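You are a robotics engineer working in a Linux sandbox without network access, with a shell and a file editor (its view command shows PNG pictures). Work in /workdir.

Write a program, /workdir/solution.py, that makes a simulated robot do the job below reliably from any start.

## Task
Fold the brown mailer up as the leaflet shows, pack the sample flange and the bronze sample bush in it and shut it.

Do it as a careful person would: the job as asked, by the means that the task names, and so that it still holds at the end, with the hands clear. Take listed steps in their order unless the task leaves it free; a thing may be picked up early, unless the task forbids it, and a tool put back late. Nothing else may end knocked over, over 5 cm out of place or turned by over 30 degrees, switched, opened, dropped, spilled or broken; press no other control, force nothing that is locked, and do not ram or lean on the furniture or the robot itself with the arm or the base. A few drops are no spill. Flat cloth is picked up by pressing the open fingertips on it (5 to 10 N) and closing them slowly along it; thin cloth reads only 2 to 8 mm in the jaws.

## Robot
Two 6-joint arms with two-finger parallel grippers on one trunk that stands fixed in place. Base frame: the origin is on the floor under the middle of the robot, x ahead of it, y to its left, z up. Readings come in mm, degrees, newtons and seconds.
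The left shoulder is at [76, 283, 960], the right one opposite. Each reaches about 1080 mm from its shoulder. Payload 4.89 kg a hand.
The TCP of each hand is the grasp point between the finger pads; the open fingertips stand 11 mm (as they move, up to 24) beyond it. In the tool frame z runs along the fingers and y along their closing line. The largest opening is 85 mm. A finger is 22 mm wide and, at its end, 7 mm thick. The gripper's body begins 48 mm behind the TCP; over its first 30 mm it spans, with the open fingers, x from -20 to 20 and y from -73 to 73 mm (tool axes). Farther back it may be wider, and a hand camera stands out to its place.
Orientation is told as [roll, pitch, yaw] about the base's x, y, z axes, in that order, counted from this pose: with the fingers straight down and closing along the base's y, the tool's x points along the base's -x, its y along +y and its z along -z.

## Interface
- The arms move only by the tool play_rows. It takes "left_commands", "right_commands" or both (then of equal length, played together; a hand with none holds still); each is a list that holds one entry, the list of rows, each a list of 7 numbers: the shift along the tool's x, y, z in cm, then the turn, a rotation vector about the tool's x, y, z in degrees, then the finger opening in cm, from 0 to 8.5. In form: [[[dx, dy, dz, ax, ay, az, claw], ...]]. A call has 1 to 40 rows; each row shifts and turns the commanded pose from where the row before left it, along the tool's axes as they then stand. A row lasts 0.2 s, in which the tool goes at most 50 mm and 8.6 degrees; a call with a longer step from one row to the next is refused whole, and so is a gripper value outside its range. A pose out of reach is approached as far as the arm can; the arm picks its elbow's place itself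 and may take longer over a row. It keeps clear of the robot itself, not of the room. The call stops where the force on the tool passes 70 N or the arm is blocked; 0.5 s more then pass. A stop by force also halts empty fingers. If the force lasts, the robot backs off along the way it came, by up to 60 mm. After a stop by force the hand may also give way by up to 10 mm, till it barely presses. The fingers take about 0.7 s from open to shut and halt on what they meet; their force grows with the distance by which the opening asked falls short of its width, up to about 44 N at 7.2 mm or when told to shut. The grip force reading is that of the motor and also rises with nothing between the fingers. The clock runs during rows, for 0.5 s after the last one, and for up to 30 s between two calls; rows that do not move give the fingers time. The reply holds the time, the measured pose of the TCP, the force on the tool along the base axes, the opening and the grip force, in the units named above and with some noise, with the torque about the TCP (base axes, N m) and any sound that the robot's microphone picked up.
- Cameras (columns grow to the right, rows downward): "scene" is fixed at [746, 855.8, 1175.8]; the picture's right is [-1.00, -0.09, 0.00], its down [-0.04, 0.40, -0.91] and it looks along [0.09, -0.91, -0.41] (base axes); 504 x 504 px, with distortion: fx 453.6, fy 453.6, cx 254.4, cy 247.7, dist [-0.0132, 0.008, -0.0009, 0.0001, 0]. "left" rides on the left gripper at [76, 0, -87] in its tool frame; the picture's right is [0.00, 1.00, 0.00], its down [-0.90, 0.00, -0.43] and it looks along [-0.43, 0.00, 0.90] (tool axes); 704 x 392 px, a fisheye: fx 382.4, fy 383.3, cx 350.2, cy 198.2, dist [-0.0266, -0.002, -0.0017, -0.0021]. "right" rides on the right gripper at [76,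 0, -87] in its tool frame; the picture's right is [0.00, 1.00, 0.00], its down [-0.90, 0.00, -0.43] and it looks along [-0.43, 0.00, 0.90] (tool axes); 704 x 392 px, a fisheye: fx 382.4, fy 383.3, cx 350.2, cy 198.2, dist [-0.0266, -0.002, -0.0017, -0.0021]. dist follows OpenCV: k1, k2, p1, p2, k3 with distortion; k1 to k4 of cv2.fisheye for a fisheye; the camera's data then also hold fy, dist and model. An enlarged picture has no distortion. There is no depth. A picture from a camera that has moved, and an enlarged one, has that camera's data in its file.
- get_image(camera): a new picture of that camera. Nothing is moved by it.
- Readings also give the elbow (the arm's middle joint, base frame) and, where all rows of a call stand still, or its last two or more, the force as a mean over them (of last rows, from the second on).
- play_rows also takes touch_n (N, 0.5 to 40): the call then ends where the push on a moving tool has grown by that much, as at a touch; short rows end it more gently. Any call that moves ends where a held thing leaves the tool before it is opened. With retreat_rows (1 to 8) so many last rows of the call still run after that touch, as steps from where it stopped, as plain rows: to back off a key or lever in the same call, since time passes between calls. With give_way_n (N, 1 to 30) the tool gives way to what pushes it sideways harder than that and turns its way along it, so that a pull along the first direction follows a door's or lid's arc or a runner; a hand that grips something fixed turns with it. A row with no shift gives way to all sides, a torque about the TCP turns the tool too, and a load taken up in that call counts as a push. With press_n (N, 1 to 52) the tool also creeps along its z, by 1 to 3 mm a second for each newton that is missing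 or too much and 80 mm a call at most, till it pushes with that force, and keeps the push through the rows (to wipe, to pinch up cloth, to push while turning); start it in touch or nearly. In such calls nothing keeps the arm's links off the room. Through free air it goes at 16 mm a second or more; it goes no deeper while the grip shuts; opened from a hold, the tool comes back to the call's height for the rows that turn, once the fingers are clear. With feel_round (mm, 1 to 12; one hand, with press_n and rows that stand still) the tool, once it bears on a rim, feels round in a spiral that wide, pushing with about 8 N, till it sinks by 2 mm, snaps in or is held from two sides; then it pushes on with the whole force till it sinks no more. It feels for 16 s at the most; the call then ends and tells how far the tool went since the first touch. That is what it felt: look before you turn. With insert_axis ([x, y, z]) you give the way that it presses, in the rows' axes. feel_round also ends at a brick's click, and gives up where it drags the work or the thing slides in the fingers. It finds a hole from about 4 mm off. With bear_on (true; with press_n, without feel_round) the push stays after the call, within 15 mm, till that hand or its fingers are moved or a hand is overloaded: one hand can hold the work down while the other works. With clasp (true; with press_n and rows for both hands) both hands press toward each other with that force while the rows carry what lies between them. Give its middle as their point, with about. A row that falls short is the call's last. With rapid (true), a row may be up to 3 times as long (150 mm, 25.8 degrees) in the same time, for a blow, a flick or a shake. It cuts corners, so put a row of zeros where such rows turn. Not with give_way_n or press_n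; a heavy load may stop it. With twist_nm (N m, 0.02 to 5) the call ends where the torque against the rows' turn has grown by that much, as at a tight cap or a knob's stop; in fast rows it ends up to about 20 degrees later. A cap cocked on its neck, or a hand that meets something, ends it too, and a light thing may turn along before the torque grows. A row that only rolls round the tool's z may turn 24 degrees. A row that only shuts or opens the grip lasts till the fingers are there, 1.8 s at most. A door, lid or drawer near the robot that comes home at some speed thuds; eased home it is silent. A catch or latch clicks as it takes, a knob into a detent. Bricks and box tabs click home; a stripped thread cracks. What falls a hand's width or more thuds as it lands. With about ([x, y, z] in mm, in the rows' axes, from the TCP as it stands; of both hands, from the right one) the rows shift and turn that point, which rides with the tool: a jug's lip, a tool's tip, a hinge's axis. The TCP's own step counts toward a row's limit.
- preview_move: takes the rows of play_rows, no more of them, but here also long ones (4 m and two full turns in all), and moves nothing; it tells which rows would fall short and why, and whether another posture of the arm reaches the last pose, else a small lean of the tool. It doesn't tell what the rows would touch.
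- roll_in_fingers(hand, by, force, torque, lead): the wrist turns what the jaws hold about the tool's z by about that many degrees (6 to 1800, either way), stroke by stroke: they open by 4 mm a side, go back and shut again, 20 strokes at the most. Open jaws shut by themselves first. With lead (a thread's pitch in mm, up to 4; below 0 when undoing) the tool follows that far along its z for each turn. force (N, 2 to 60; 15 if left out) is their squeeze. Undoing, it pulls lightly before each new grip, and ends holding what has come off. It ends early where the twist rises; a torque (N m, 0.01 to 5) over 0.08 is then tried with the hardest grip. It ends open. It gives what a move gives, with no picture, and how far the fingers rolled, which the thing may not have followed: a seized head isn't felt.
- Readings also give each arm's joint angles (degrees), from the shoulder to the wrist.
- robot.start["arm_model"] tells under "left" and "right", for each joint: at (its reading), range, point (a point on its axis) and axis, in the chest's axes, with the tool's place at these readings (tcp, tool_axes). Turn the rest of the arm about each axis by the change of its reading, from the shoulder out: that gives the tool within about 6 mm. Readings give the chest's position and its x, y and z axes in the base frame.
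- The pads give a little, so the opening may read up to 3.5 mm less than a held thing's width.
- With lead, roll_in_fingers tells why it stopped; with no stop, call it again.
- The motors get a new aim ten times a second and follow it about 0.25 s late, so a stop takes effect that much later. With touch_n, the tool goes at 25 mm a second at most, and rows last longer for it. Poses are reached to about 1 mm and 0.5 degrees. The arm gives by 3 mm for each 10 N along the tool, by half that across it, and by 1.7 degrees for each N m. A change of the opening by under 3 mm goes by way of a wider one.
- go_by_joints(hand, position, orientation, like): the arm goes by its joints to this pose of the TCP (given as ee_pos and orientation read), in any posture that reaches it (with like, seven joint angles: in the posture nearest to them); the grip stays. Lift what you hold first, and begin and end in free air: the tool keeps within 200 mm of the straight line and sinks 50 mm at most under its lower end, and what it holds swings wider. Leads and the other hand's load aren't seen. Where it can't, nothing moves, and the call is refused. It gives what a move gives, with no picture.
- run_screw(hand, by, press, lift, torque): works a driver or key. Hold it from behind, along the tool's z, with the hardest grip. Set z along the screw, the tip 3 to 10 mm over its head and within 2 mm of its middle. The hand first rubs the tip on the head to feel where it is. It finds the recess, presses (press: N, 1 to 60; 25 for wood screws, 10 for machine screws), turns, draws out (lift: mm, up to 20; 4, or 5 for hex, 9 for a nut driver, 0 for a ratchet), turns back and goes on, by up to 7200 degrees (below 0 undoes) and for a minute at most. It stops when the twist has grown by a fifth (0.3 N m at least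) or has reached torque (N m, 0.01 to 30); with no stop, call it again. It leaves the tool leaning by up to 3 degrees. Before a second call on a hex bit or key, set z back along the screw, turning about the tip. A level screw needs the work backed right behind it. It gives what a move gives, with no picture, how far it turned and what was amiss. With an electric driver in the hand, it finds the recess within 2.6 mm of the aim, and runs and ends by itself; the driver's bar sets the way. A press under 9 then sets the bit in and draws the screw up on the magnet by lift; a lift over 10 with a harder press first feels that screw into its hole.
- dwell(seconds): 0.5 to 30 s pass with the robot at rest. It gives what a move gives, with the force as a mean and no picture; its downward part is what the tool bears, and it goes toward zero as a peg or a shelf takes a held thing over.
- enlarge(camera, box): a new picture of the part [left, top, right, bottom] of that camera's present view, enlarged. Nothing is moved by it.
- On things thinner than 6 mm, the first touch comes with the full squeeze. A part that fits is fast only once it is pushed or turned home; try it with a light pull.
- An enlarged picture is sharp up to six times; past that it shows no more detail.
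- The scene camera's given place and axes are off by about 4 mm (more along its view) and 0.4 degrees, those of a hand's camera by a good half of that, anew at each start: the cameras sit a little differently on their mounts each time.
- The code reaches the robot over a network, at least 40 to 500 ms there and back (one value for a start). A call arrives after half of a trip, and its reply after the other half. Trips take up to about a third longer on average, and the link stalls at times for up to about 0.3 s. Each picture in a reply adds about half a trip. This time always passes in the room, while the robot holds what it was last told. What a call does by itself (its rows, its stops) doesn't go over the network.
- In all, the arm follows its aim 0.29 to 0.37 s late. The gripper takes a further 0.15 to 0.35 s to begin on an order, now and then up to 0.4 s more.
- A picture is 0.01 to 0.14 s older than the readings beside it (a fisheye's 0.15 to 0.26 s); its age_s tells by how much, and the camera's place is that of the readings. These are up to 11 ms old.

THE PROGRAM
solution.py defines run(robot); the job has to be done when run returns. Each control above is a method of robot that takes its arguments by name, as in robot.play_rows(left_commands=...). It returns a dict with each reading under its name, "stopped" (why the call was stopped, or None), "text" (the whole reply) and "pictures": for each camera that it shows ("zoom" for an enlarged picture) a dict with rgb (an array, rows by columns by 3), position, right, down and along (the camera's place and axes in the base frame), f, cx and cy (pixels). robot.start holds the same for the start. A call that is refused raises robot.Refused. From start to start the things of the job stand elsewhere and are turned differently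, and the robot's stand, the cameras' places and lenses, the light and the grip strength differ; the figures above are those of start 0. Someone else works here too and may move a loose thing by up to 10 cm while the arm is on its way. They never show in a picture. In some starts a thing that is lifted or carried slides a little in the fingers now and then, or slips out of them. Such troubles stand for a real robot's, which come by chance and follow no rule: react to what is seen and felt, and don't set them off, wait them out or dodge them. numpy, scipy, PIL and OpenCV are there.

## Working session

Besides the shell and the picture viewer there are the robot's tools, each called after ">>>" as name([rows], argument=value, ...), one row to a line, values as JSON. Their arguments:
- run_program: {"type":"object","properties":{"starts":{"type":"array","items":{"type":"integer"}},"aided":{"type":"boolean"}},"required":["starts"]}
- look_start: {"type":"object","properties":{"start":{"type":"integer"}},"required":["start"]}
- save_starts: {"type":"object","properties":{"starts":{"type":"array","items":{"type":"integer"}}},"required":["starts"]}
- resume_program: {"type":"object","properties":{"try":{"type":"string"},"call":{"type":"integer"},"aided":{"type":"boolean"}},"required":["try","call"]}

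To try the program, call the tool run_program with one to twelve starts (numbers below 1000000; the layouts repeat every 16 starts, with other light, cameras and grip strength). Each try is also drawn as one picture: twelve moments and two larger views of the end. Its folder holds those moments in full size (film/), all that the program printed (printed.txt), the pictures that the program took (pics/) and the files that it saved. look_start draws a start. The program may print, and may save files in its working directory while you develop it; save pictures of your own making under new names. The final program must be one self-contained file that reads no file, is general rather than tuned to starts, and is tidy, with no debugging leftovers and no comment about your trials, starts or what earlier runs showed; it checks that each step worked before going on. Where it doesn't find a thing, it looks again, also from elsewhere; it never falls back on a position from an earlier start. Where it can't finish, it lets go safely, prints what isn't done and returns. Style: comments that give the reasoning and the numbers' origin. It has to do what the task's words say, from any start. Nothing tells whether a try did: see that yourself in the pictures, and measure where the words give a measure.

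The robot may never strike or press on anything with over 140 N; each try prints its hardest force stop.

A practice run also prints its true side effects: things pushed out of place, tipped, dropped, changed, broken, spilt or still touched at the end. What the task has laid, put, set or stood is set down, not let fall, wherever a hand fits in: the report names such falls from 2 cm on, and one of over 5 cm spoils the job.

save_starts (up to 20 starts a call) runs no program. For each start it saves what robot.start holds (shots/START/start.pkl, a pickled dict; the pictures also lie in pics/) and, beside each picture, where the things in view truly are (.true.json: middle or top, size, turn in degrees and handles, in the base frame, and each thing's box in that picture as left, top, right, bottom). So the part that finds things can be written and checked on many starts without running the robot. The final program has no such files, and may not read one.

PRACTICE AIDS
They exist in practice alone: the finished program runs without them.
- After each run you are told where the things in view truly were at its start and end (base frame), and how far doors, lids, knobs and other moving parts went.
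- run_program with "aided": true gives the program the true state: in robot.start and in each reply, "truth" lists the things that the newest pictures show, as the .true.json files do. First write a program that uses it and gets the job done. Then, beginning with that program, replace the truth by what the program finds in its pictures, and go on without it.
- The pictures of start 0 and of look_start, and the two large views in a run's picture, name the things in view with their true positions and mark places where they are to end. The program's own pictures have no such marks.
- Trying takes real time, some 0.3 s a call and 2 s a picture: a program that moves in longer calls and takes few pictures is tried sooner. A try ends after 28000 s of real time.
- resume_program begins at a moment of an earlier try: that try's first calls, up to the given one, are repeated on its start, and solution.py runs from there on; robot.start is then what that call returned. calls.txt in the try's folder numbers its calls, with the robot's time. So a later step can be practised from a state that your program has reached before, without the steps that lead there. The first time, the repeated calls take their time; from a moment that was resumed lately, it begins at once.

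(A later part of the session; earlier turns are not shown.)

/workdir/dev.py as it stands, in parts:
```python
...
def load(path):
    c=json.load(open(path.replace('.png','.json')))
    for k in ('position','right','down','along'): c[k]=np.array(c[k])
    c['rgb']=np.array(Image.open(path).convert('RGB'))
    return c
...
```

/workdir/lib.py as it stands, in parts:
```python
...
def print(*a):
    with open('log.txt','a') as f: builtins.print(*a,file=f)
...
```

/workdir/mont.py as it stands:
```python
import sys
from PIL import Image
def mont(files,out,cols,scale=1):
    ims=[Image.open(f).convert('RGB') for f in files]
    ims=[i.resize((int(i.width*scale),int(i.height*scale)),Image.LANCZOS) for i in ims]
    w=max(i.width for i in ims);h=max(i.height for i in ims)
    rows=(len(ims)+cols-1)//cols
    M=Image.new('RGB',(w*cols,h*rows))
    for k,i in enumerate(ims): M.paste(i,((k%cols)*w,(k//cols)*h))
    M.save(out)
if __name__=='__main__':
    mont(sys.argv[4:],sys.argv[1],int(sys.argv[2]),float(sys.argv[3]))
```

View /workdir/v/all.png

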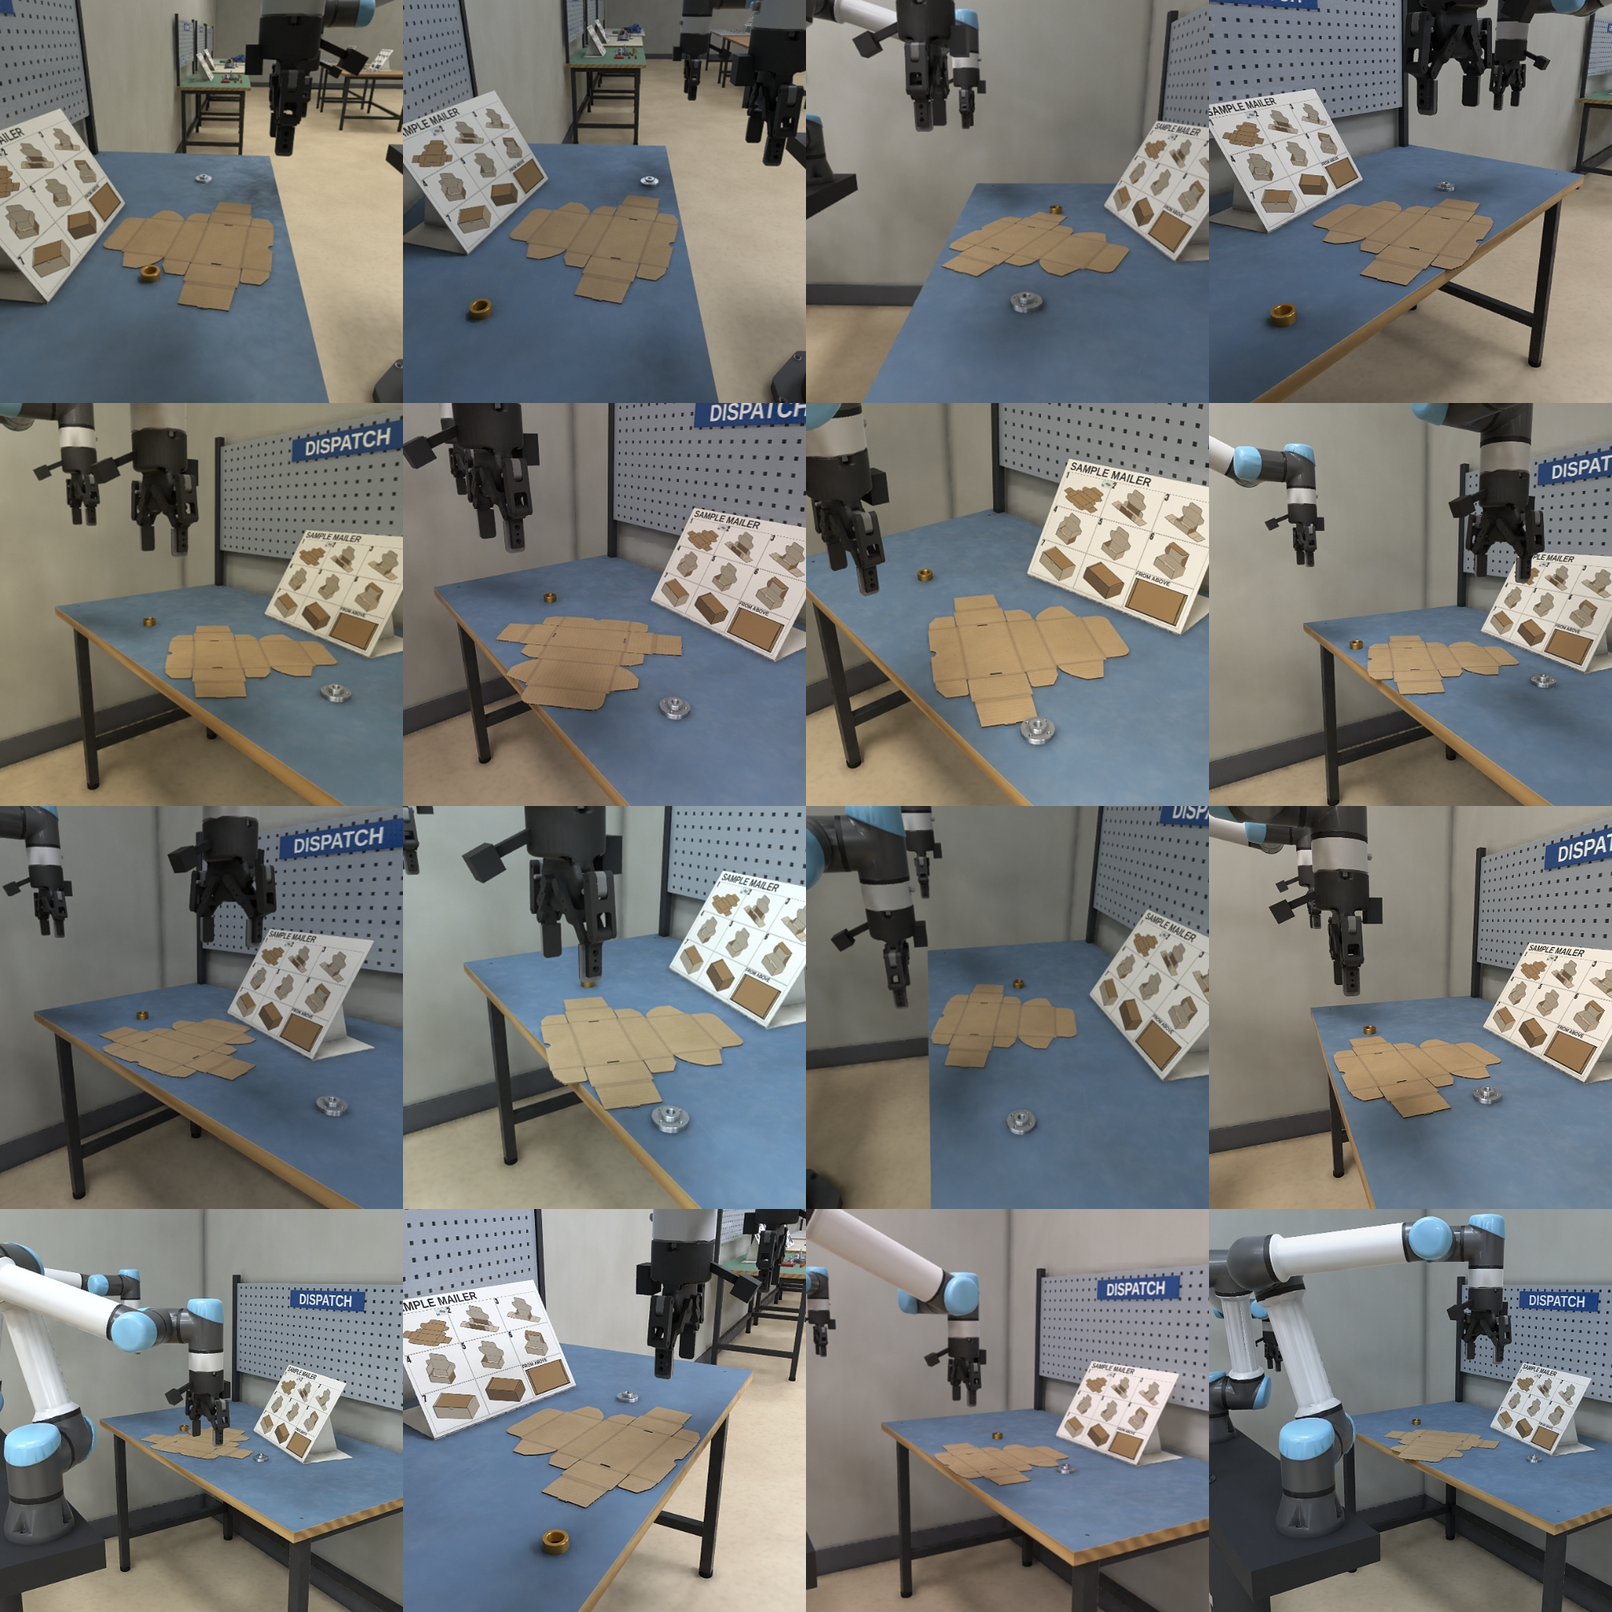

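View /workdir/runs/023_start11/film.png

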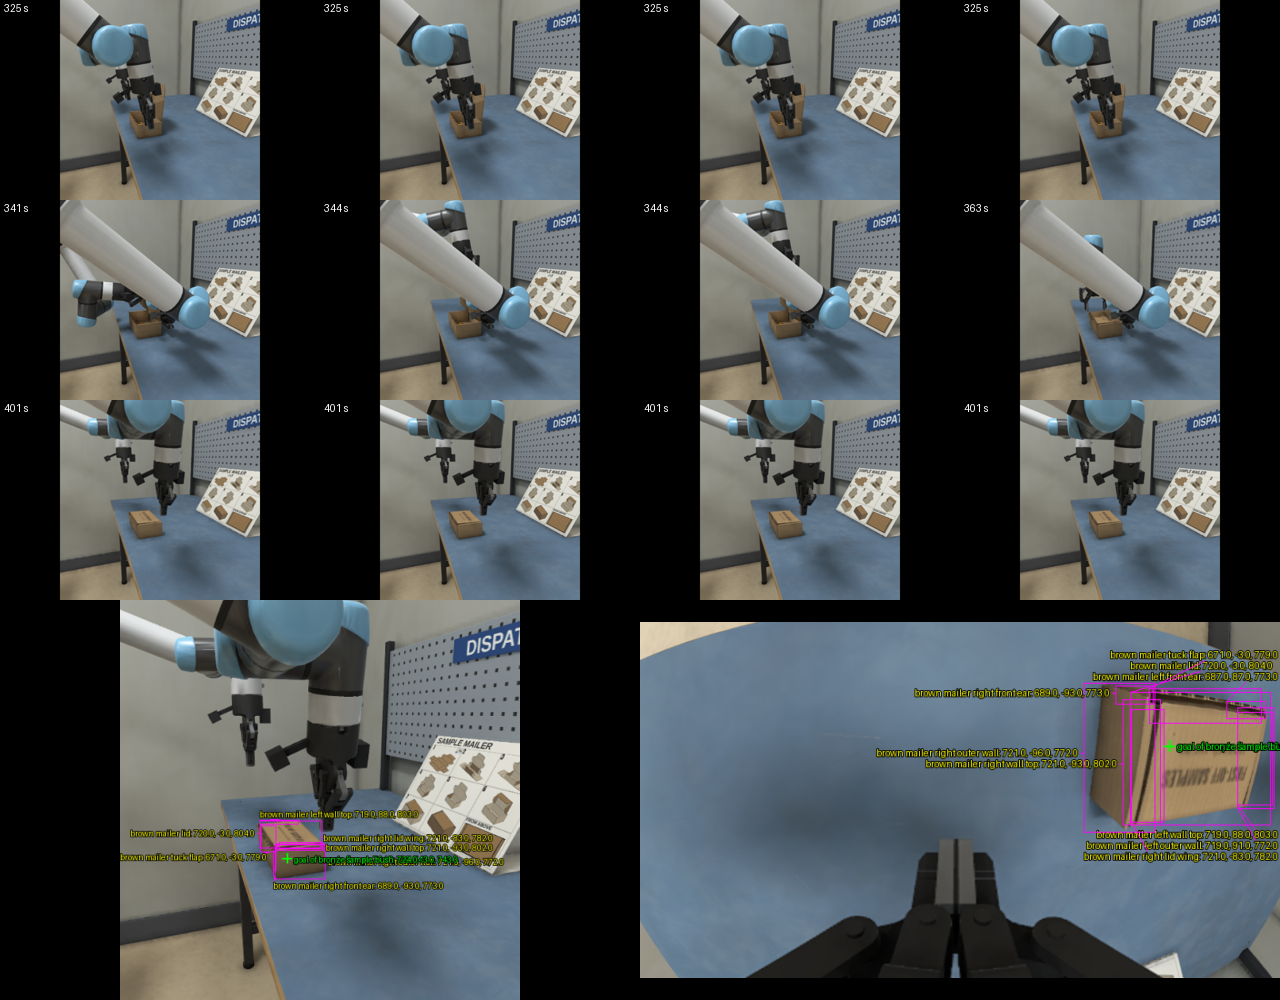

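```bash
cd /workdir && ./L 4 | cut -c1-170; cat runs/020_start11/solution.py
```

```text
/workdir/runs/020_start11
1 LOOK box659,1,742.0 y-89 t0 F=0 B=-0 lfe=0 rfe=0 lbe=0 rbe=0 lo=-0 lt=0 li=-0 ro=-0 rt=0 ri=-0
2 t=13 l e-1,-1,-1 F-0.2,0.2,0.1 o84.8 | r e1,-1,1 F0.2,-0.2,-0.4 o84.9 box659,1,742.0 y-89 t0 F=0 B=-0 lfe=0 rfe=0 rbe=0 lo=-0 lt=0 li=-0 ro=-0 lid=0 rw=0 tk=-0 
3 seesaw t=15 l e0,1,1 F-0.1,0.3,1.2 o84.8 | rF-0,-1,0 box656,1,757.0 y-90 t18 F=-3 lo=0 ro=0 
4 under t=17 lF-1,-1,2 | r e-1,0,-0 F0.4,0.1,0.0 o84.9 box657,1,756.0 t17 B=-1 lid=-0 lw=0 
5 hold t=20 l e0,-2,1 F0.4,1.1,-0.5 o84.8 | rF0,-1,-0 box659,1,747.0 y-89 t6 F=-1 lbe=0 li=-0 
6 press t=22 l e0,-1,-3 F2.2,-0.7,29.9 o85.6 | rF0,0,-1 box660,1,741.0 t0 B=6 lid=4 tk=0 
7 back t=26 lF1,-0,31 | r e-1,-1,1 F0.7,0.2,-0.2 o84.9 B=123 lid=9 lw=0 tk=2 
8 back slide t=28 lF2,-2,30 | r e1,0,0 F1.1,0.5,2.8 o85.5 B=127 rbe=0 lid=1 tk=1 
9 LOOK box660,1,741.0 y-89 t0 F=-1 B=127 lfe=0 lbe=0 rbe=0 lo=0 lt=0 ro=0 lid=1 lw=0 rw=0 tk=1
11 back set t=36 lF-1,0,30 | r e3,-3,3 F6.7,-6.2,8.7 o85.9 box660,2,741.0 B=145 lbe=-24 rbe=-24 lid=-3 
13 back free t=41 lF0,-0,31 | r e2,0,-2 F-0.9,-0.6,0.5 o85.1 box659,2,741.0 B=84 rfe=0 lbe=-10 rbe=-10 rt=0 lid=-0 
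14 t=42 l e-1,2,-14 F-0.1,0.2,-0.2 o85.2 | rF0,0,0 lw=0 
15 t=47 lF0,0,0 | r e0,1,0 F-0.3,-0.4,0.1 o85.1 box660,1,741.0 y-91 B=80 rfe=0 ri=-0 lid=0 rw=1 
16 press t=49 lF0,-1,-0 | r e0,1,-3 F-7.6,-0.2,32.4 o85.9 ro=-0 rt=1 
17 t=51 l e1,-1,2 F0.2,-0.8,0.4 o0.0 | rF-7,0,32 lt=0 
18 front t=60 l e-3,-1,9 F-12.6,2.9,19.1 o0.0 | rF-2,-3,31 box663,1,741.0 y-92 F=147 lfe=-28 rfe=-28 lbe=-10 
19 front t=63 l e-3,-1,9 F-11.2,2.9,18.2 o0.0 | rF-2,-1,32 
20 front t=66 l e1,-1,0 F-0.2,-0.3,0.4 o0.0 | rF-3,-2,32 F=86 lfe=-12 rfe=-12 lt=0 
21 t=68 lF-0,-1,1 | r e-1,-1,-16 F-0.4,-0.4,0.1 o85.2 box663,1,742.0 
22 t=69 lF0,-0,0 | r e0,2,1 F0.2,0,-0.6 o85.2 
23 slide t=72 lF0,-0,0 | r e2,-0,-1 F3.5,-0.9,8.8 o85.9 box630,1,742.0 y-95 F=85 B=77 lo=-0 lid=-0 
24 press t=74 lF0,-0,-1 | r e0,0,-0 F-0.7,-0.6,29.0 o86.4 
25 LOOK box630,1,742.0 y-95 t0 F=85 B=77 lfe=-12 rfe=-12 rbe=-10 lo=-0 lt=0 ro=-0 rt=1 ri=-0 lid=-0 rw=1
26 t=78 l e0,0,1 F0.3,-0.4,-0.4 o0.0 | rF0,0,30 li=-0 
27 ear t=87 l e-0,0,-2 F0.9,0.8,0.5 o0.0 | rF-0,-3,29 y-94 F=79 lfe=160 lbe=-10 
28 ear free t=90 l e-1,-1,0 F0,-0.2,-0.2 o0.0 | rF-0,-1,29 lfe=92 lw=0 
29 t=92 l e0,1,2 F-0.1,0.2,-0.3 o0.0 | rF0,-1,30 F=79 rw=1 
30 nudge t=94 l e0,-0,-1 F-2.2,1.2,-0.4 o0.0 | rF0,-1,29 box630,1,741.0 y-95 F=93 lbe=-10 
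31 rest t=95 l e1,-1,-2 F-0.2,0.3,0.3 o0.0 | rF-1,-2,29 box630,1,742.0 F=86 li=-0 
32 t=98 l e-1,2,0 F0.1,-0.3,0.2 o0.0 | rF-0,-0,29 lbe=-10 lw=0 
33 ear t=107 l e0,-2,1 F-1,0.1,-0.4 o0.0 | rF-0,-1,29 B=74 lfe=92 lbe=161 
34 ear free t=110 l e-0,1,-0 F0,0.2,0.9 o0.0 | rF-0,-1,29 F=86 lbe=93 lw=1 
35 t=112 l e0,-1,-1 F-0.1,-0.2,-0.3 o0.0 | rF1,0,28 B=75 lid=-0 rw=1 
36 nudge t=114 l e-1,0,1 F0.7,0.1,0.0 o0.0 | rF-0,-1,29 B=93 lfe=92 lid=1 lw=4 
37 rest t=116 l e-0,-0,-2 F0.2,-0.4,-0.3 o0.0 | rF-0,-2,29 B=84 lt=0 li=-0 lw=2 
38 LOOK box630,1,742.0 y-95 t0 B=84 rfe=-12 lbe=93 rbe=-10 lo=-0 lt=0 li=-0 ro=-0 rt=1 ri=-0 lw=2 rw=1
u -55.78264626373448
39 t=118 l e-0,0,1 F-0.1,-0.3,-0.3 o45.6 | rF-1,-0,29 F=86 lfe=92 
40 raise t=123 l e0,-1,1 F0.4,0.3,-0.1 o45.6 | rF1,-1,28 box632,0,742.0 lbe=93 lo=89 lt=5 li=4 lid=1 lw=2 
42 top t=126 l e0,-1,1 F-0.7,0.8,1.4 o45.6 | rF2,-1,30 F=86 lfe=98 lbe=95 lo=91 lt=70 li=11 
44 let go t=128 l e-1,1,-2 F0,-0.1,-0.3 o45.6 | rF0,-2,28 box632,1,742.0 B=84 lfe=92 lt=34 li=1 lw=2 rw=1 
45 t=130 l e-1,1,1 F0.3,0,0.0 o36.5 | rF1,-1,29 lo=48 
46 over t=134 l e2,-1,1 F0.7,1.7,2.4 o36.5 | rF0,-1,29 lfe=92 lbe=93 lo=90 lt=79 li=9 lid=1 
48 down t=136 l e2,-1,3 F-0.6,0,3.3 o36.8 | rF0,-1,29 F=86 lt=92 li=29 
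49 down t=138 l e1,-1,1 F-0.3,-0.6,1.6 o36.8 | rF1,-1,29 lbe=91 lt=93 li=52 
51 squeeze t=141 l e1,-2,1 F0.7,-3.2,-0.2 o18.0 | rF0,-2,29 box631,1,742.0 lfe=89 lbe=89 lo=89 lt=83 li=84 
52 squeeze t=143 l e1,-0,2 F-2.2,1.7,4.3 o9.4 | rF-0,-1,28 box631,1,741.0 lfe=90 lbe=90 lo=90 lt=71 li=109 lw=1 
54 t=145 l e2,-1,0 F-0.3,-1,-0.7 o49.3 | rF0,-1,29 box631,1,742.0 lfe=89 lbe=89 lt=74 li=105 
55 t=147 l e-1,0,1 F-0.2,0.1,0.5 o49.3 | rF1,-1,29 lt=75 li=104 rw=1 
57 LOOK box631,1,742.0 y-95 t0 lfe=89 rfe=-12 lbe=89 rbe=-10 lo=90 lt=75 li=104 ro=-0 rt=1 ri=-0 lw=1 rw=1
import sys; sys.path.insert(0,'/workdir')
from steps import *
def run(robot):
    s=Job(robot); s.look(); s.locate()
    s.edge=610
    s.back()
    s.hold('right'); s.front('left'); s.slide('right',s.edge+20-s.O[0]); s.look()
    s.ear('left',-1); s.ear('left',1); s.look()
    s.side('left')
    s.mv('left',[((-8,90,24),lean(0,4),50)],hold=4); s.mv('left',[((-8,90,90),lean(0,4),50)],v=50); s.snap(); s.look('left')
```

```bash
cd /workdir && ./L 3 | cut -c1-150; cat runs/021_start11/solution.py; ./L 1 | cut -c1-150
```

```text
/workdir/runs/021_start11
1 LOOK box631,1,742.0 y-95 t0 F=86 lfe=89 rfe=-12 lbe=89 rbe=-10 lo=90 lt=74 li=105 ro=-0 rt=1 ri=-0 lw=1
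2 t=147 l e0,-0,0 F-1.4,0.6,1.0 o39.6 | rF2,-0,28 box631,1,742.0 y-95 t0 F=86 lfe=89 rfe=-12 lbe=89 rbe=-10 lo=90 lt=75 li=104 ro=-0 rt=1 ri=-0 lw=1 
3 t=149 l e-1,-1,-0 F0.1,0,0.2 o0.0 | rF1,-2,28 lid=1 
4 t=150 l e-1,-0,0 F0,0.6,0.3 o0.0 | rF0,-1,30 rw=1 
5 seat t=155 l e1,-1,-5 F-7.6,0.7,21.6 o0.0 | rF1,-1,31 box632,1,741.0 lt=92 li=87 ['heard: click']
6 t=156 l e0,1,-9 F0.3,0.1,0.2 o0.0 | rF-1,-2,31 box632,1,742.0 lid=1 
7 t=158 l e0,-0,0 F0.4,-0.3,-0.6 o29.8 | rF-0,-1,31 F=86 
8 grip t=159 l e-0,-0,0 F1.1,0.1,0.9 o9.7 | rF-1,-2,31 box631,1,742.0 li=88 
9 t=160 lF0,0,-1 | r e-2,-0,-68 F1.2,-0.9,-0.7 o85.2 box632,1,742.0 ro=0 stopped in row 3 (right hand): the held thing left the tool; the comma 
10 t=162 lF-0,1,0 | r e-1,1,1 F0.5,0.3,0.1 o85.2 box631,1,742.0 rw=1 
11 t=164 lF1,-0,-0 | r e1,2,-1 F0.6,0.4,0.1 o0.1 box631,0,742.0 B=84 ri=-0 
12 shift t=165 l e1,1,-0 F0,0.3,0.5 o9.7 | rF-0,0,1 box631,1,741.0 y-91 lid=1 
13 t=167 lF-0,-1,1 | r e-4,-1,-0 F0,-0.7,-0.5 o0.1 box631,1,742.0 ro=0 
14 ear t=176 lF-2,1,2 | r e3,-1,-1 F0.7,-0.1,0.3 o0.1 box630,1,741.0 rfe=154 rbe=-10 
15 ear free t=179 lF1,1,1 | r e1,-0,1 F-0.6,0,0.6 o0.1 box631,1,742.0 rfe=89 
16 t=181 lF0,0,1 | r e-1,0,0 F-0.1,0.2,-0.6 o0.1 box631,2,741.0 B=84 lid=1 
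17 nudge t=183 lF2,1,1 | r e-0,1,-1 F-1.6,-0.7,-0.3 o0.1 box633,2,742.0 y-90 F=89 lfe=90 
18 rest t=184 lF-0,-0,-0 | r e-1,1,0 F0.1,0.4,0.3 o0.1 box632,1,742.0 y-91 lfe=89 ri=-0 
19 t=187 lF-0,0,-1 | r e2,-2,-2 F-0.3,0.2,0.2 o0.1 box631,2,742.0 rbe=-10 rw=1 
20 ear t=196 lF1,1,1 | r e1,-0,2 F-1.4,-0.5,0.1 o0.1 box633,2,742.0 y-90 lfe=90 rfe=89 lbe=90 rbe=159 rw=-1 
21 ear free t=199 lF0,-1,1 | r e-1,0,-1 F-0.4,0.5,0.4 o0.1 box632,2,742.0 y-91 lfe=89 lbe=89 rbe=92 ri=-0 
22 t=201 lF-1,-0,-0 | r e1,-0,0 F-0.1,-0.4,0.3 o0.1 F=89 B=84 lid=1 
23 nudge t=203 lF-1,-0,-0 | r e-0,0,-0 F1.1,-1.9,-0.3 o0.1 box630,2,742.0 B=90 lfe=90 rfe=89 lbe=90 li=89 rw=6 
24 rest t=204 lF1,0,-1 | r e-1,0,-0 F-0.5,0,-0.2 o0.1 box631,1,742.0 rt=1 ri=-0 rw=1 
25 LOOK box631,1,742.0 y-91 t0 F=89 B=90 lfe=90 lbe=90 rbe=92 lo=90 lt=92 li=89 rt=1 ri=-0 lw=1 rw=1
u -34.91960575089172
26 t=207 lF1,0,1 | r e1,-0,-2 F0.3,0.1,-0.1 o45.0 lfe=89 rfe=89 ro=0 
27 raise t=212 lF-0,1,-0 | r e-0,1,0 F-0.1,-1,0.4 o45.0 box631,2,742.0 lfe=90 ro=88 rt=6 ri=5 rw=1 
28 LOOK box631,2,742.0 y-91 t0 F=89 lfe=90 rfe=89 lbe=90 lo=90 lt=92 li=89 ro=88 rt=6 ri=5 lw=1 rw=1
30 top t=214 lF1,0,-1 | r e0,-0,2 F-0.2,-0.3,1.5 o45.0 box632,2,742.0 rfe=90 ro=90 rt=69 ri=12 lid=1 
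32 let go t=216 lF-1,0,-0 | r e1,1,-3 F0.2,0.3,-0.6 o45.0 box632,1,742.0 B=90 rt=32 ri=1 rw=1 
33 t=219 lF0,1,-1 | r e-2,2,2 F0.5,-0.3,-0.5 o35.5 box631,2,742.0 ro=47 
34 over t=223 lF1,1,-0 | r e1,-3,2 F-0.4,-1.2,1.7 o35.5 box631,2,741.0 rfe=90 rbe=92 ro=90 rt=77 ri=9 rw=1 
36 down t=225 lF-0,0,0 | r e0,-2,1 F-0.3,0.5,4.1 o36.1 rbe=91 rt=100 ri=26 
37 down t=226 lF-1,-1,0 | r e1,-2,-0 F-0.5,0.9,1.3 o36.1 box631,1,742.0 rt=99 ri=50 
39 squeeze t=229 lF-0,-7,-1 | r e1,-1,0 F-0.4,7.9,0.9 o17.1 box631,-1,742.0 lfe=89 rfe=89 lbe=89 rbe=89 ro=89 rt=78 ri=91 
40 squeeze t=232 lF-0,-6,1 | r e0,-1,-0 F0.7,4.2,0.7 o9.0 box631,0,742.0 rfe=90 rbe=90 lt=91 ro=90 rt=71 ri=109 
42 t=234 lF-1,0,-0 | r e0,-3,-0 F0.9,0.6,0.5 o40.3 box631,2,742.0 lfe=90 lbe=90 lt=92 rt=77 ri=102 
43 t=236 lF0,-0,-0 | r e-0,0,-0 F0.1,0,-0.1 o0.0 rt=78 
44 t=237 lF-0,0,-1 | r e-0,-0,-0 F-0.3,0.5,0.5 o0.0 ri=101 
45 seat t=242 lF0,-2,-0 | r e1,1,-5 F-6.1,0.4,19.3 o0.0 box632,2,742.0 y-90 lfe=89 rt=94 ri=85 ['heard: click']
46 t=243 lF1,-0,-0 | r e-0,-1,-9 F0,-0.8,-1.2 o0.0 y-91 lfe=90 rfe=89 rbe=89 
47 t=244 lF0,0,-0 | r e1,-0,0 F0.3,-0.3,-1.0 o0.0 box631,1,742.0 F=89 B=90 lid=1 
48 shift t=247 l e-0,1,0 F0.4,0.6,1.0 o9.7 | rF0,-1,0 box720,1,742.0 y-90 rfe=89 lt=91 
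49 LOOK box720,1,742.0 y-90 t0 F=89 B=90 lfe=90 rfe=89 lbe=90 lo=90 lt=91 li=89 ro=90 rt=94 lid=1 lw=1
50 t=250 lF-0,0,0 | r e-1,1,2 F0.4,-0.8,-0.4 o0.0 lfe=89 rbe=90 lt=92 rw=1 
51 wing t=259 lF2,1,0 | r e1,0,-2 F-1,0.1,-0.2 o0.0 box722,1,742.0 y-89 lfe=90 rbe=89 lt=91 ro=90 ri=85 lid=-4 rw=163 
53 wing free t=262 lF0,-1,0 | r e-2,-0,1 F0.3,0.8,0.4 o0.0 box721,1,742.0 y-90 F=89 B=85 lfe=89 lbe=89 lid=-1 rw=95 
54 t=265 lF0,0,0 | r e1,1,-1 F0.2,0.3,-0.2 o29.6 rfe=89 rbe=89 ri=85 
55 grip t=267 lF0,1,0 | r e1,0,-0 F-0.1,-0.6,0.2 o9.6 lfe=90 rfe=90 rbe=90 ri=87 
56 t=269 l e-0,0,-0 F0.8,-0.1,-0.1 o29.7 | rF0,-0,-1 box721,2,742.0 lfe=89 lbe=90 rbe=89 lt=90 
57 t=270 l e0,-1,1 F0.1,0.4,-0.6 o29.7 | rF-1,-1,0 
58 t=274 l e-1,-0,1 F0,-0.5,0.2 o0.0 | rF2,-0,0 box721,1,742.0 F=89 B=85 lbe=89 lid=-1 
59 wing t=283 l e1,1,-1 F-1,0.7,-0.1 o0.0 | rF1,-1,1 box722,1,742.0 y-91 rbe=90 li=90 lid=-4 lw=164 
61 wing free t=286 l e-0,-0,1 F0.5,0,-0.1 o0.0 | rF0,1,-1 box721,1,742.0 y-90 B=84 lo=90 rt=93 lid=-1 lw=94 
62 t=288 lF0,-1,1 | r e-0,-1,0 F0.4,0.2,-1.2 o29.7 box720,1,741.0 rfe=89 rbe=89 rt=92 
63 t=289 lF0,-1,-0 | r e1,0,-1 F0.6,-1.3,-0.4 o29.7 li=90 
64 t=291 lF0,-1,1 | r e-1,1,0 F0.6,-0.3,1.4 o0.1 lfe=89 lbe=89 
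65 LOOK box720,1,741.0 y-90 t0 lfe=89 rfe=89 lbe=89 rbe=89 lo=90 lt=90 li=90 ro=90 rt=92 ri=87 lw=94 rw=95
66 t=294 lF0,0,-0 | r e-0,-1,0 F-0.4,0.4,0.1 o52.1 lid=-1 
67 grasp t=295 lF0,0,-1 | r e1,-0,3 F1.7,0.6,4.5 o26.7 
68 carry t=300 lF-0,-0,1 | r e1,0,-0 F-0.5,-0.2,-0.7 o26.7 F=89 B=84 rfe=89 
69 set t=302 lF-0,-0,-0 | r e-0,-0,9 F-0.6,0.6,-0.3 o26.7 stopped in row 4 (right hand): the force on the tool changed by as muc 
70 t=304 lF0,0,-0 | r e0,0,0 F-0.3,-0.4,0.1 o34.0 
72 out t=307 lF-1,0,0 | r e-1,0,1 F-0.1,0.1,-0.5 o34.0 lbe=89 lo=90 lt=90 
73 t=310 l e-0,0,0 F-0.3,0.3,-0.2 o63.0 | rF-1,0,-0 
74 grasp t=312 l e-0,0,0 F-0.3,-1,2.2 o37.7 | rF-1,-0,1 
75 carry t=317 l e0,0,-0 F-0.6,0.8,-1.9 o37.7 | rF-0,0,-0 F=89 B=84 lid=-1 
76 set t=318 l e1,-0,6 F-0.6,0,0.6 o37.7 | rF-0,0,0 ro=90 stopped in row 5 (left hand): the force on the tool changed by as much 
77 t=321 l e-1,0,0 F-1.1,0.6,-0.3 o44.7 | rF-1,-0,0 
79 out t=325 l e-2,-1,-1 F0.1,-0.5,-0.2 o44.7 | rF-0,-0,1 rbe=89 rt=92 rw=95 
80 LOOK box720,1,741.0 y-90 t0 lfe=89 rfe=89 lbe=89 rbe=89 lo=90 lt=90 li=90 ro=90 rt=92 ri=87 lw=94 rw=95
81 backing t=330 lF-0,-0,0 | r e-0,0,1 F0.7,0.8,0.1 o0.0 box715,1,741.0 y-91 F=89 B=85 lid=1 tk=1 
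82 t=334 l e1,0,-1 F0.3,1.1,0.2 o40.1 | rF0,0,-0 rw=94 
83 pinch t=336 l e0,0,0 F0.4,0.3,0.6 o5.4 | rF-0,-0,-0 B=86 lid=4 
84 tuck t=342 l e-2,0,3 F-0.8,-1.7,-0.4 o5.1 | rF2,1,-0 box720,0,743.0 t2 B=89 lid=5 tk=85 ['the left forearm leant on something, up to 33 N', 'hardes
86 tuck free t=346 l e1,-2,-2 F-0.1,0.1,0.1 o45.0 | rF-1,0,0 box719,0,741.0 t0 lid=2 tk=43 ['the left forearm leant on something, up to 37 N', 'hardes
87 LOOK box719,0,741.0 y-91 t0 F=89 B=89 rfe=89 lbe=89 rbe=89 ro=90 rt=92 ri=87 lid=2 lw=94 rw=94 tk=43
88 shut t=348 l e7,1,49 F-0.4,0.3,0.3 o45.0 | rF1,-0,-0 ['left hand out of reach, approached as far as the arm can: row 5 (row 5: joint 3 at its end (
90 shut t=350 l e9,0,46 F0,-0.4,1.0 o45.0 | rF-0,1,0 lid=4 tk=45 ['hardest press of base, trunk or arm so far: 37 N']
91 shut t=352 l e12,1,48 F-0.3,-0.1,5.4 o47.7 | rF1,-0,-0 B=90 lid=12 tk=100 ['hardest press of base, trunk or arm so far: 37 N']
93 shut t=354 l e14,1,47 F-1.1,0.3,6.2 o50.3 | rF0,0,0 B=91 rbe=90 lt=89 tk=98 ['hardest press of base, trunk or arm so far: 37 N']
95 shut t=360 l e15,1,48 F-2.8,1.9,10.2 o50.7 | rF0,0,0 lid=23 tk=96 ['hardest press of base, trunk or arm so far: 37 N']
97 off t=362 l e12,0,30 F-1.7,-0.2,3.0 o49.6 | rF-0,0,0 lid=16 stopped in row 5 (left hand): the held thing left the tool; the comman ['hardest press 
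98 off t=365 l e0,-0,6 F-9,1.2,15.2 o52.6 | rF4,1,-1 box720,-1,743.0 t2 lid=33 tk=68 ['hardest press of base, trunk or arm so far: 37 N']
99 t=366 lF-2,0,3 | r e-23,168,-28 F1.2,0.2,1.5 o0.0 box726,-1,741.0 t0 ri=88 tk=73 stopped in row 2 (left hand): the held thing left the tool; the co
100 t=368 lF-1,-1,3 | r e-0,1,-2 F0.2,0.1,0.0 o0.0 box735,0,741.0 y-88 lfe=89 lid=36 tk=95 ['hardest press of base, trunk or arm so far: 37 N']
101 t=370 l e-1,-0,2 F-0.9,0.4,0.1 o0.0 | rF0,0,-1 box744,6,741.0 y-90 rbe=90 lo=90 li=90 tk=56 ['hardest press of base, trunk or arm so far: 37 N']
103 LOOK box744,6,741.0 y-90 t0 lfe=89 rfe=89 rbe=90 lo=90 lt=89 li=90 ro=90 rt=92 ri=88 lw=94 rw=94 tk=56
import sys; sys.path.insert(0,'/workdir')
from steps import *
def run(robot):
    s=Job(robot); s.look(); s.locate()
    s.edge=610
    s.T['sample flange']={'centre':[878,-215,748]}; s.T['bronze sample bush']={'centre':[758,258,748]}
    s.seat('left'); s.grip('left')
    s.lift('right',80); s.mv('right',[((-20,190,90),lean(30))])
    s.shift('left',V(630,0,740),-1)
    s.ear('right',-1); s.ear('right',1); s.look()
    s.side('right'); s.seat('right'); s.mv('right',[((-20,170,100),lean(30))])
    s.shift('left',V(720,0,740),0); s.look()
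    s.wing('right'); s.grip('right',-22,20,42); s.ungrip('left'); s.wing('left'); s.ungrip('right'); s.mv('right',[((-40,220,110),lean(0,8))]); s.look()
    s.pack('right','sample flange',30,27); s.pack('left','bronze sample bush',25,38); s.look()
    s.backing('right'); s.tuck('left'); s.look(); s.shut('left')
    s.mv('right',[((100,40,50),lean(60)),((100,190,80),lean(60))]); s.mv('left',[((-58,150,200),lean(0,0,90))]); s.snap()
    s.st=robot.dwell(seconds=20); s.look()
/workdir/runs/023_start11
1 LOOK box720,1,741.0 y-90 t0 F=89 lbe=89 rbe=89 lo=90 lt=90 li=90 ro=90 rt=92 ri=87 lid=-1 lw=94 rw=95
2 backing t=330 lF-0,-0,-0 | r e-0,1,1 F1,0.9,-0.6 o0.0 box715,1,741.0 y-92 t0 F=89 B=85 lbe=89 rbe=89 lt=90 ro=90 rt=92 ri=87 lid=1 lw=94 rw=95 tk=1 
3 t=334 l e1,1,1 F-0.4,-0.1,-1.1 o40.8 | rF0,0,0 li=90 
4 pinch t=336 l e-0,-0,-0 F-1.3,0.1,0.6 o2.8 | rF1,0,1 box716,0,742.0 y-90 B=86 lid=3 rw=94 tk=8 
5 tuck t=341 l e1,-1,1 F-1.3,-1.2,0.8 o2.8 | rF2,-1,-1 box718,-1,742.0 t1 B=87 lt=90 lid=4 tk=80 
6 LOOK box718,-1,742.0 y-90 t1 F=89 B=87 lbe=89 rbe=89 lt=90 ro=90 rt=92 ri=87 lid=4 lw=94 rw=94 tk=80
8 tuck free t=344 l e-1,0,-1 F0.3,0.3,-0.3 o48.4 | rF1,0,0 box716,-1,741.0 t0 li=90 lid=1 tk=42 
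9 LOOK box716,-1,741.0 y-90 t0 F=89 B=87 lbe=89 rbe=89 li=90 ro=90 rt=92 ri=87 lid=1 lw=94 rw=94 tk=42
10 shut t=348 l e-0,-0,2 F-0.8,1.6,3.5 o52.7 | rF-0,-0,0 box717,-2,741.0 B=91 lbe=90 rbe=90 lt=89 lid=22 tk=84 
12 shut t=350 l e-1,-2,1 F-2.6,0.6,3.8 o53.0 | rF2,0,0 box721,-3,741.0 y-89 li=90 lid=45 tk=118 
14 shut t=352 l e-1,-1,4 F-1.7,-2.7,6.3 o53.0 | rF2,0,-2 lid=52 tk=115 
16 shut t=359 l e1,-1,3 F-1.3,-1,4.1 o72.8 | rF1,-0,0 box720,-3,741.0 F=84 ri=88 lid=87 tk=92 
18 off t=363 l e-0,0,1 F-0.9,-0.6,0.5 o70.4 | rF-0,-0,-0 rfe=89 
19 t=367 lF0,0,1 | r e0,0,-1 F-0.2,-1,0.2 o0.0 li=90 
20 t=370 l e-0,0,0 F0.6,-0.7,-0.8 o0.0 | rF0,-0,0 lbe=90 rbe=90 lo=90 
22 LOOK box720,-3,741.0 y-89 t0 lfe=89 rfe=89 lbe=90 rbe=90 lo=90 lt=89 li=90 ro=90 rt=92 ri=88 lw=94 rw=94
```

```bash
cd /workdir
mkdir -p src && cat > src/a_head.py <<'E'
"""Fold the mailer as its leaflet shows, pack the flange and the bush, and shut it.

Flat card offers a finger no hold, so the blank is dragged to the bench's front
edge, where fingers get under its flaps. Then: back and front wall up, ears in,
sides rolled over the ears into their slots, parts in, wings and tuck folded,
lid down. The hand cameras follow the mailer by fitting a hinged model of it.

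Lengths are in mm, angles in degrees, forces in N. Mailer coordinates (u, v, z)
start on the bench under the middle of its base: u toward the lid, v to the left.
Hand poses are written for the left hand and mirrored for the right one.
"""
import re

import cv2
import numpy as np
from scipy.spatial.transform import Rotation

HANDS = ("left", "right")
SIGN = {"left": 1, "right": -1}
UP = np.array([0.0, 0.0, 1.0])
DOWNWARD = np.diag([-1.0, 1.0, -1.0])  # the tool's axes at roll = pitch = yaw = 0

# The blank's cutting pattern, measured on pictures of it, crease to crease.
SKIN = 1.3  # half the card's thickness
HALF_U, HALF_V = 51.5, 93.0  # base
WALL, SIDE, RIDGE = 61.5, 62.5, 6.2  # front and back wall, side wall, its narrow top
LID, TUCK = 100.3, 54.7
EAR_V, WING_V = 90.5, 82.5  # creases of the ears and of the lid's wings
RIM = SKIN + WALL  # height of the lid's hinge

PAD = 11.0  # half a finger's width


class Trouble(Exception):
    """A step has not worked; the text says which."""


def vec(*values):
    return np.array(values, float)


def sin(angle):
    return np.sin(np.radians(angle))


def cos(angle):
    return np.cos(np.radians(angle))


def wrap(angle):
    return (angle + 180) % 360 - 180


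def rot(axis, angle):
    return Rotation.from_rotvec(np.radians(angle) * np.asarray(axis, float)).as_matrix()


def lean(out=0, ahead=0, roll=0, yaw=0):
    """Tool axes with the wrist tipped outward and the fingers pointing ahead."""
    return rot(UP, yaw) @ rot((1, 0, 0), -out) @ rot((0, 1, 0), -ahead) @ DOWNWARD @ rot(UP, roll)


def tip_length(opening):
    """TCP to fingertips: 24 shut and 11 open, as the fingers swing on 57 mm links."""
    return np.sqrt(57**2 - (opening / 2 - 5.5) ** 2) - 32.73


E
cat runs/023_start11/calls.txt | tail -8; python3 - <<'E'
import pickle
s=pickle.load(open('/workdir/shots/0/start.pkl','rb'))
for k,v in s['pictures'].items(): print(k,{a:(b if a!='rgb' else b.shape) for a,b in v.items()})
E
grep -h "stopped in" runs/*/log.txt | sed 's/.*stopped in/stopped in/' | cut -c1-120 | sed 's/row [0-9]*//' | sort | uniq -c; grep -h -o "'[^']*\(reach\|fell short\|leant\|heard\)[^']*'" runs/*/log.txt | cut -c1-220 | sort | uniq | head -20
```

```text
153 359.1 s play_rows
154 359.2 s enlarge
155 362.6 s play_rows
156 366.7 s play_rows
157 370.2 s play_rows
158 370.3 s enlarge
159 401.0 s dwell
160 401.1 s get_image
scene {'position': array([ 746. ,  855.8, 1175.8]), 'right': array([-0.9957, -0.093 ,  0.    ]), 'down': array([-0.0378,  0.4043, -0.9138]), 'along': array([ 0.085 , -0.9099, -0.4061]), 'f': 453.6, 'cx': 254.4, 'cy': 247.7, 'fy': 453.6, 'dist': array([-0.0132,  0.008 , -0.0009,  0.0001,  0.    ]), 'model': 'radial', 'age_s': 0.013, 'rgb': (504, 504, 3)}
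right {'position': array([ 500.1, -164.9, 1078.2]), 'right': array([-2.3e-03,  1.0e+00,  5.0e-04]), 'down': array([0.9036, 0.0018, 0.4284]), 'along': array([ 0.4284,  0.0014, -0.9036]), 'f': 382.4, 'cx': 350.2, 'cy': 198.2, 'fy': 383.3, 'dist': array([-0.0266, -0.002 , -0.0017, -0.0021]), 'model': 'fisheye', 'age_s': 0.26, 'rgb': (392, 704, 3)}
left {'position': array([ 608.9,  358.2, 1134.7]), 'right': array([-2.2e-03,  1.0e+00, -5.0e-04]), 'down': array([0.9032, 0.0021, 0.4291]), 'along': array([ 4.291e-01,  6.000e-04, -9.032e-01]), 'f': 382.4, 'cx': 350.2, 'cy': 198.2, 'fy': 383.3, 'dist': array([-0.0266, -0.002 , -0.0017, -0.0021]), 'model': 'fisheye', 'age_s': 0.248, 'rgb': (392, 704, 3)}
      1 stopped in  (left hand): the arm was blocked (forearm on somethi ['the left forearm leant on something, up to 43 N
      1 stopped in  (left hand): the force on the tool changed by as muc 
      1 stopped in  (left hand): the force on the tool changed by as much 
      1 stopped in  (left hand): the held thing left the tool; the comman 
      2 stopped in  (left hand): the held thing left the tool; the comman ['hardest press of base, trunk or arm so far: 37 
      1 stopped in  (right hand): the force on the tool changed by as mu 
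     15 stopped in  (right hand): the force on the tool changed by as muc 
      2 stopped in  (right hand): the held thing left the tool; the comma 
'heard: click'
'left hand out of reach, approached as far as the arm can: row 5 (row 5: joint 3 at its end (1 is at the shoulder); short by 10.0 mm and 4.0 degrees)'
'the left forearm leant on something, up to 12 N'
'the left forearm leant on something, up to 33 N'
'the left forearm leant on something, up to 37 N'
'the left forearm leant on something, up to 43 N'
```

```bash
cd /workdir && python3 mont.py v/a.png 2 1 runs/020_start11/pics/*left.png shots/5/pics/000_right.png shots/8/pics/000_right.png shots/9/pics/000_left.png
```

```text
(no output)
```

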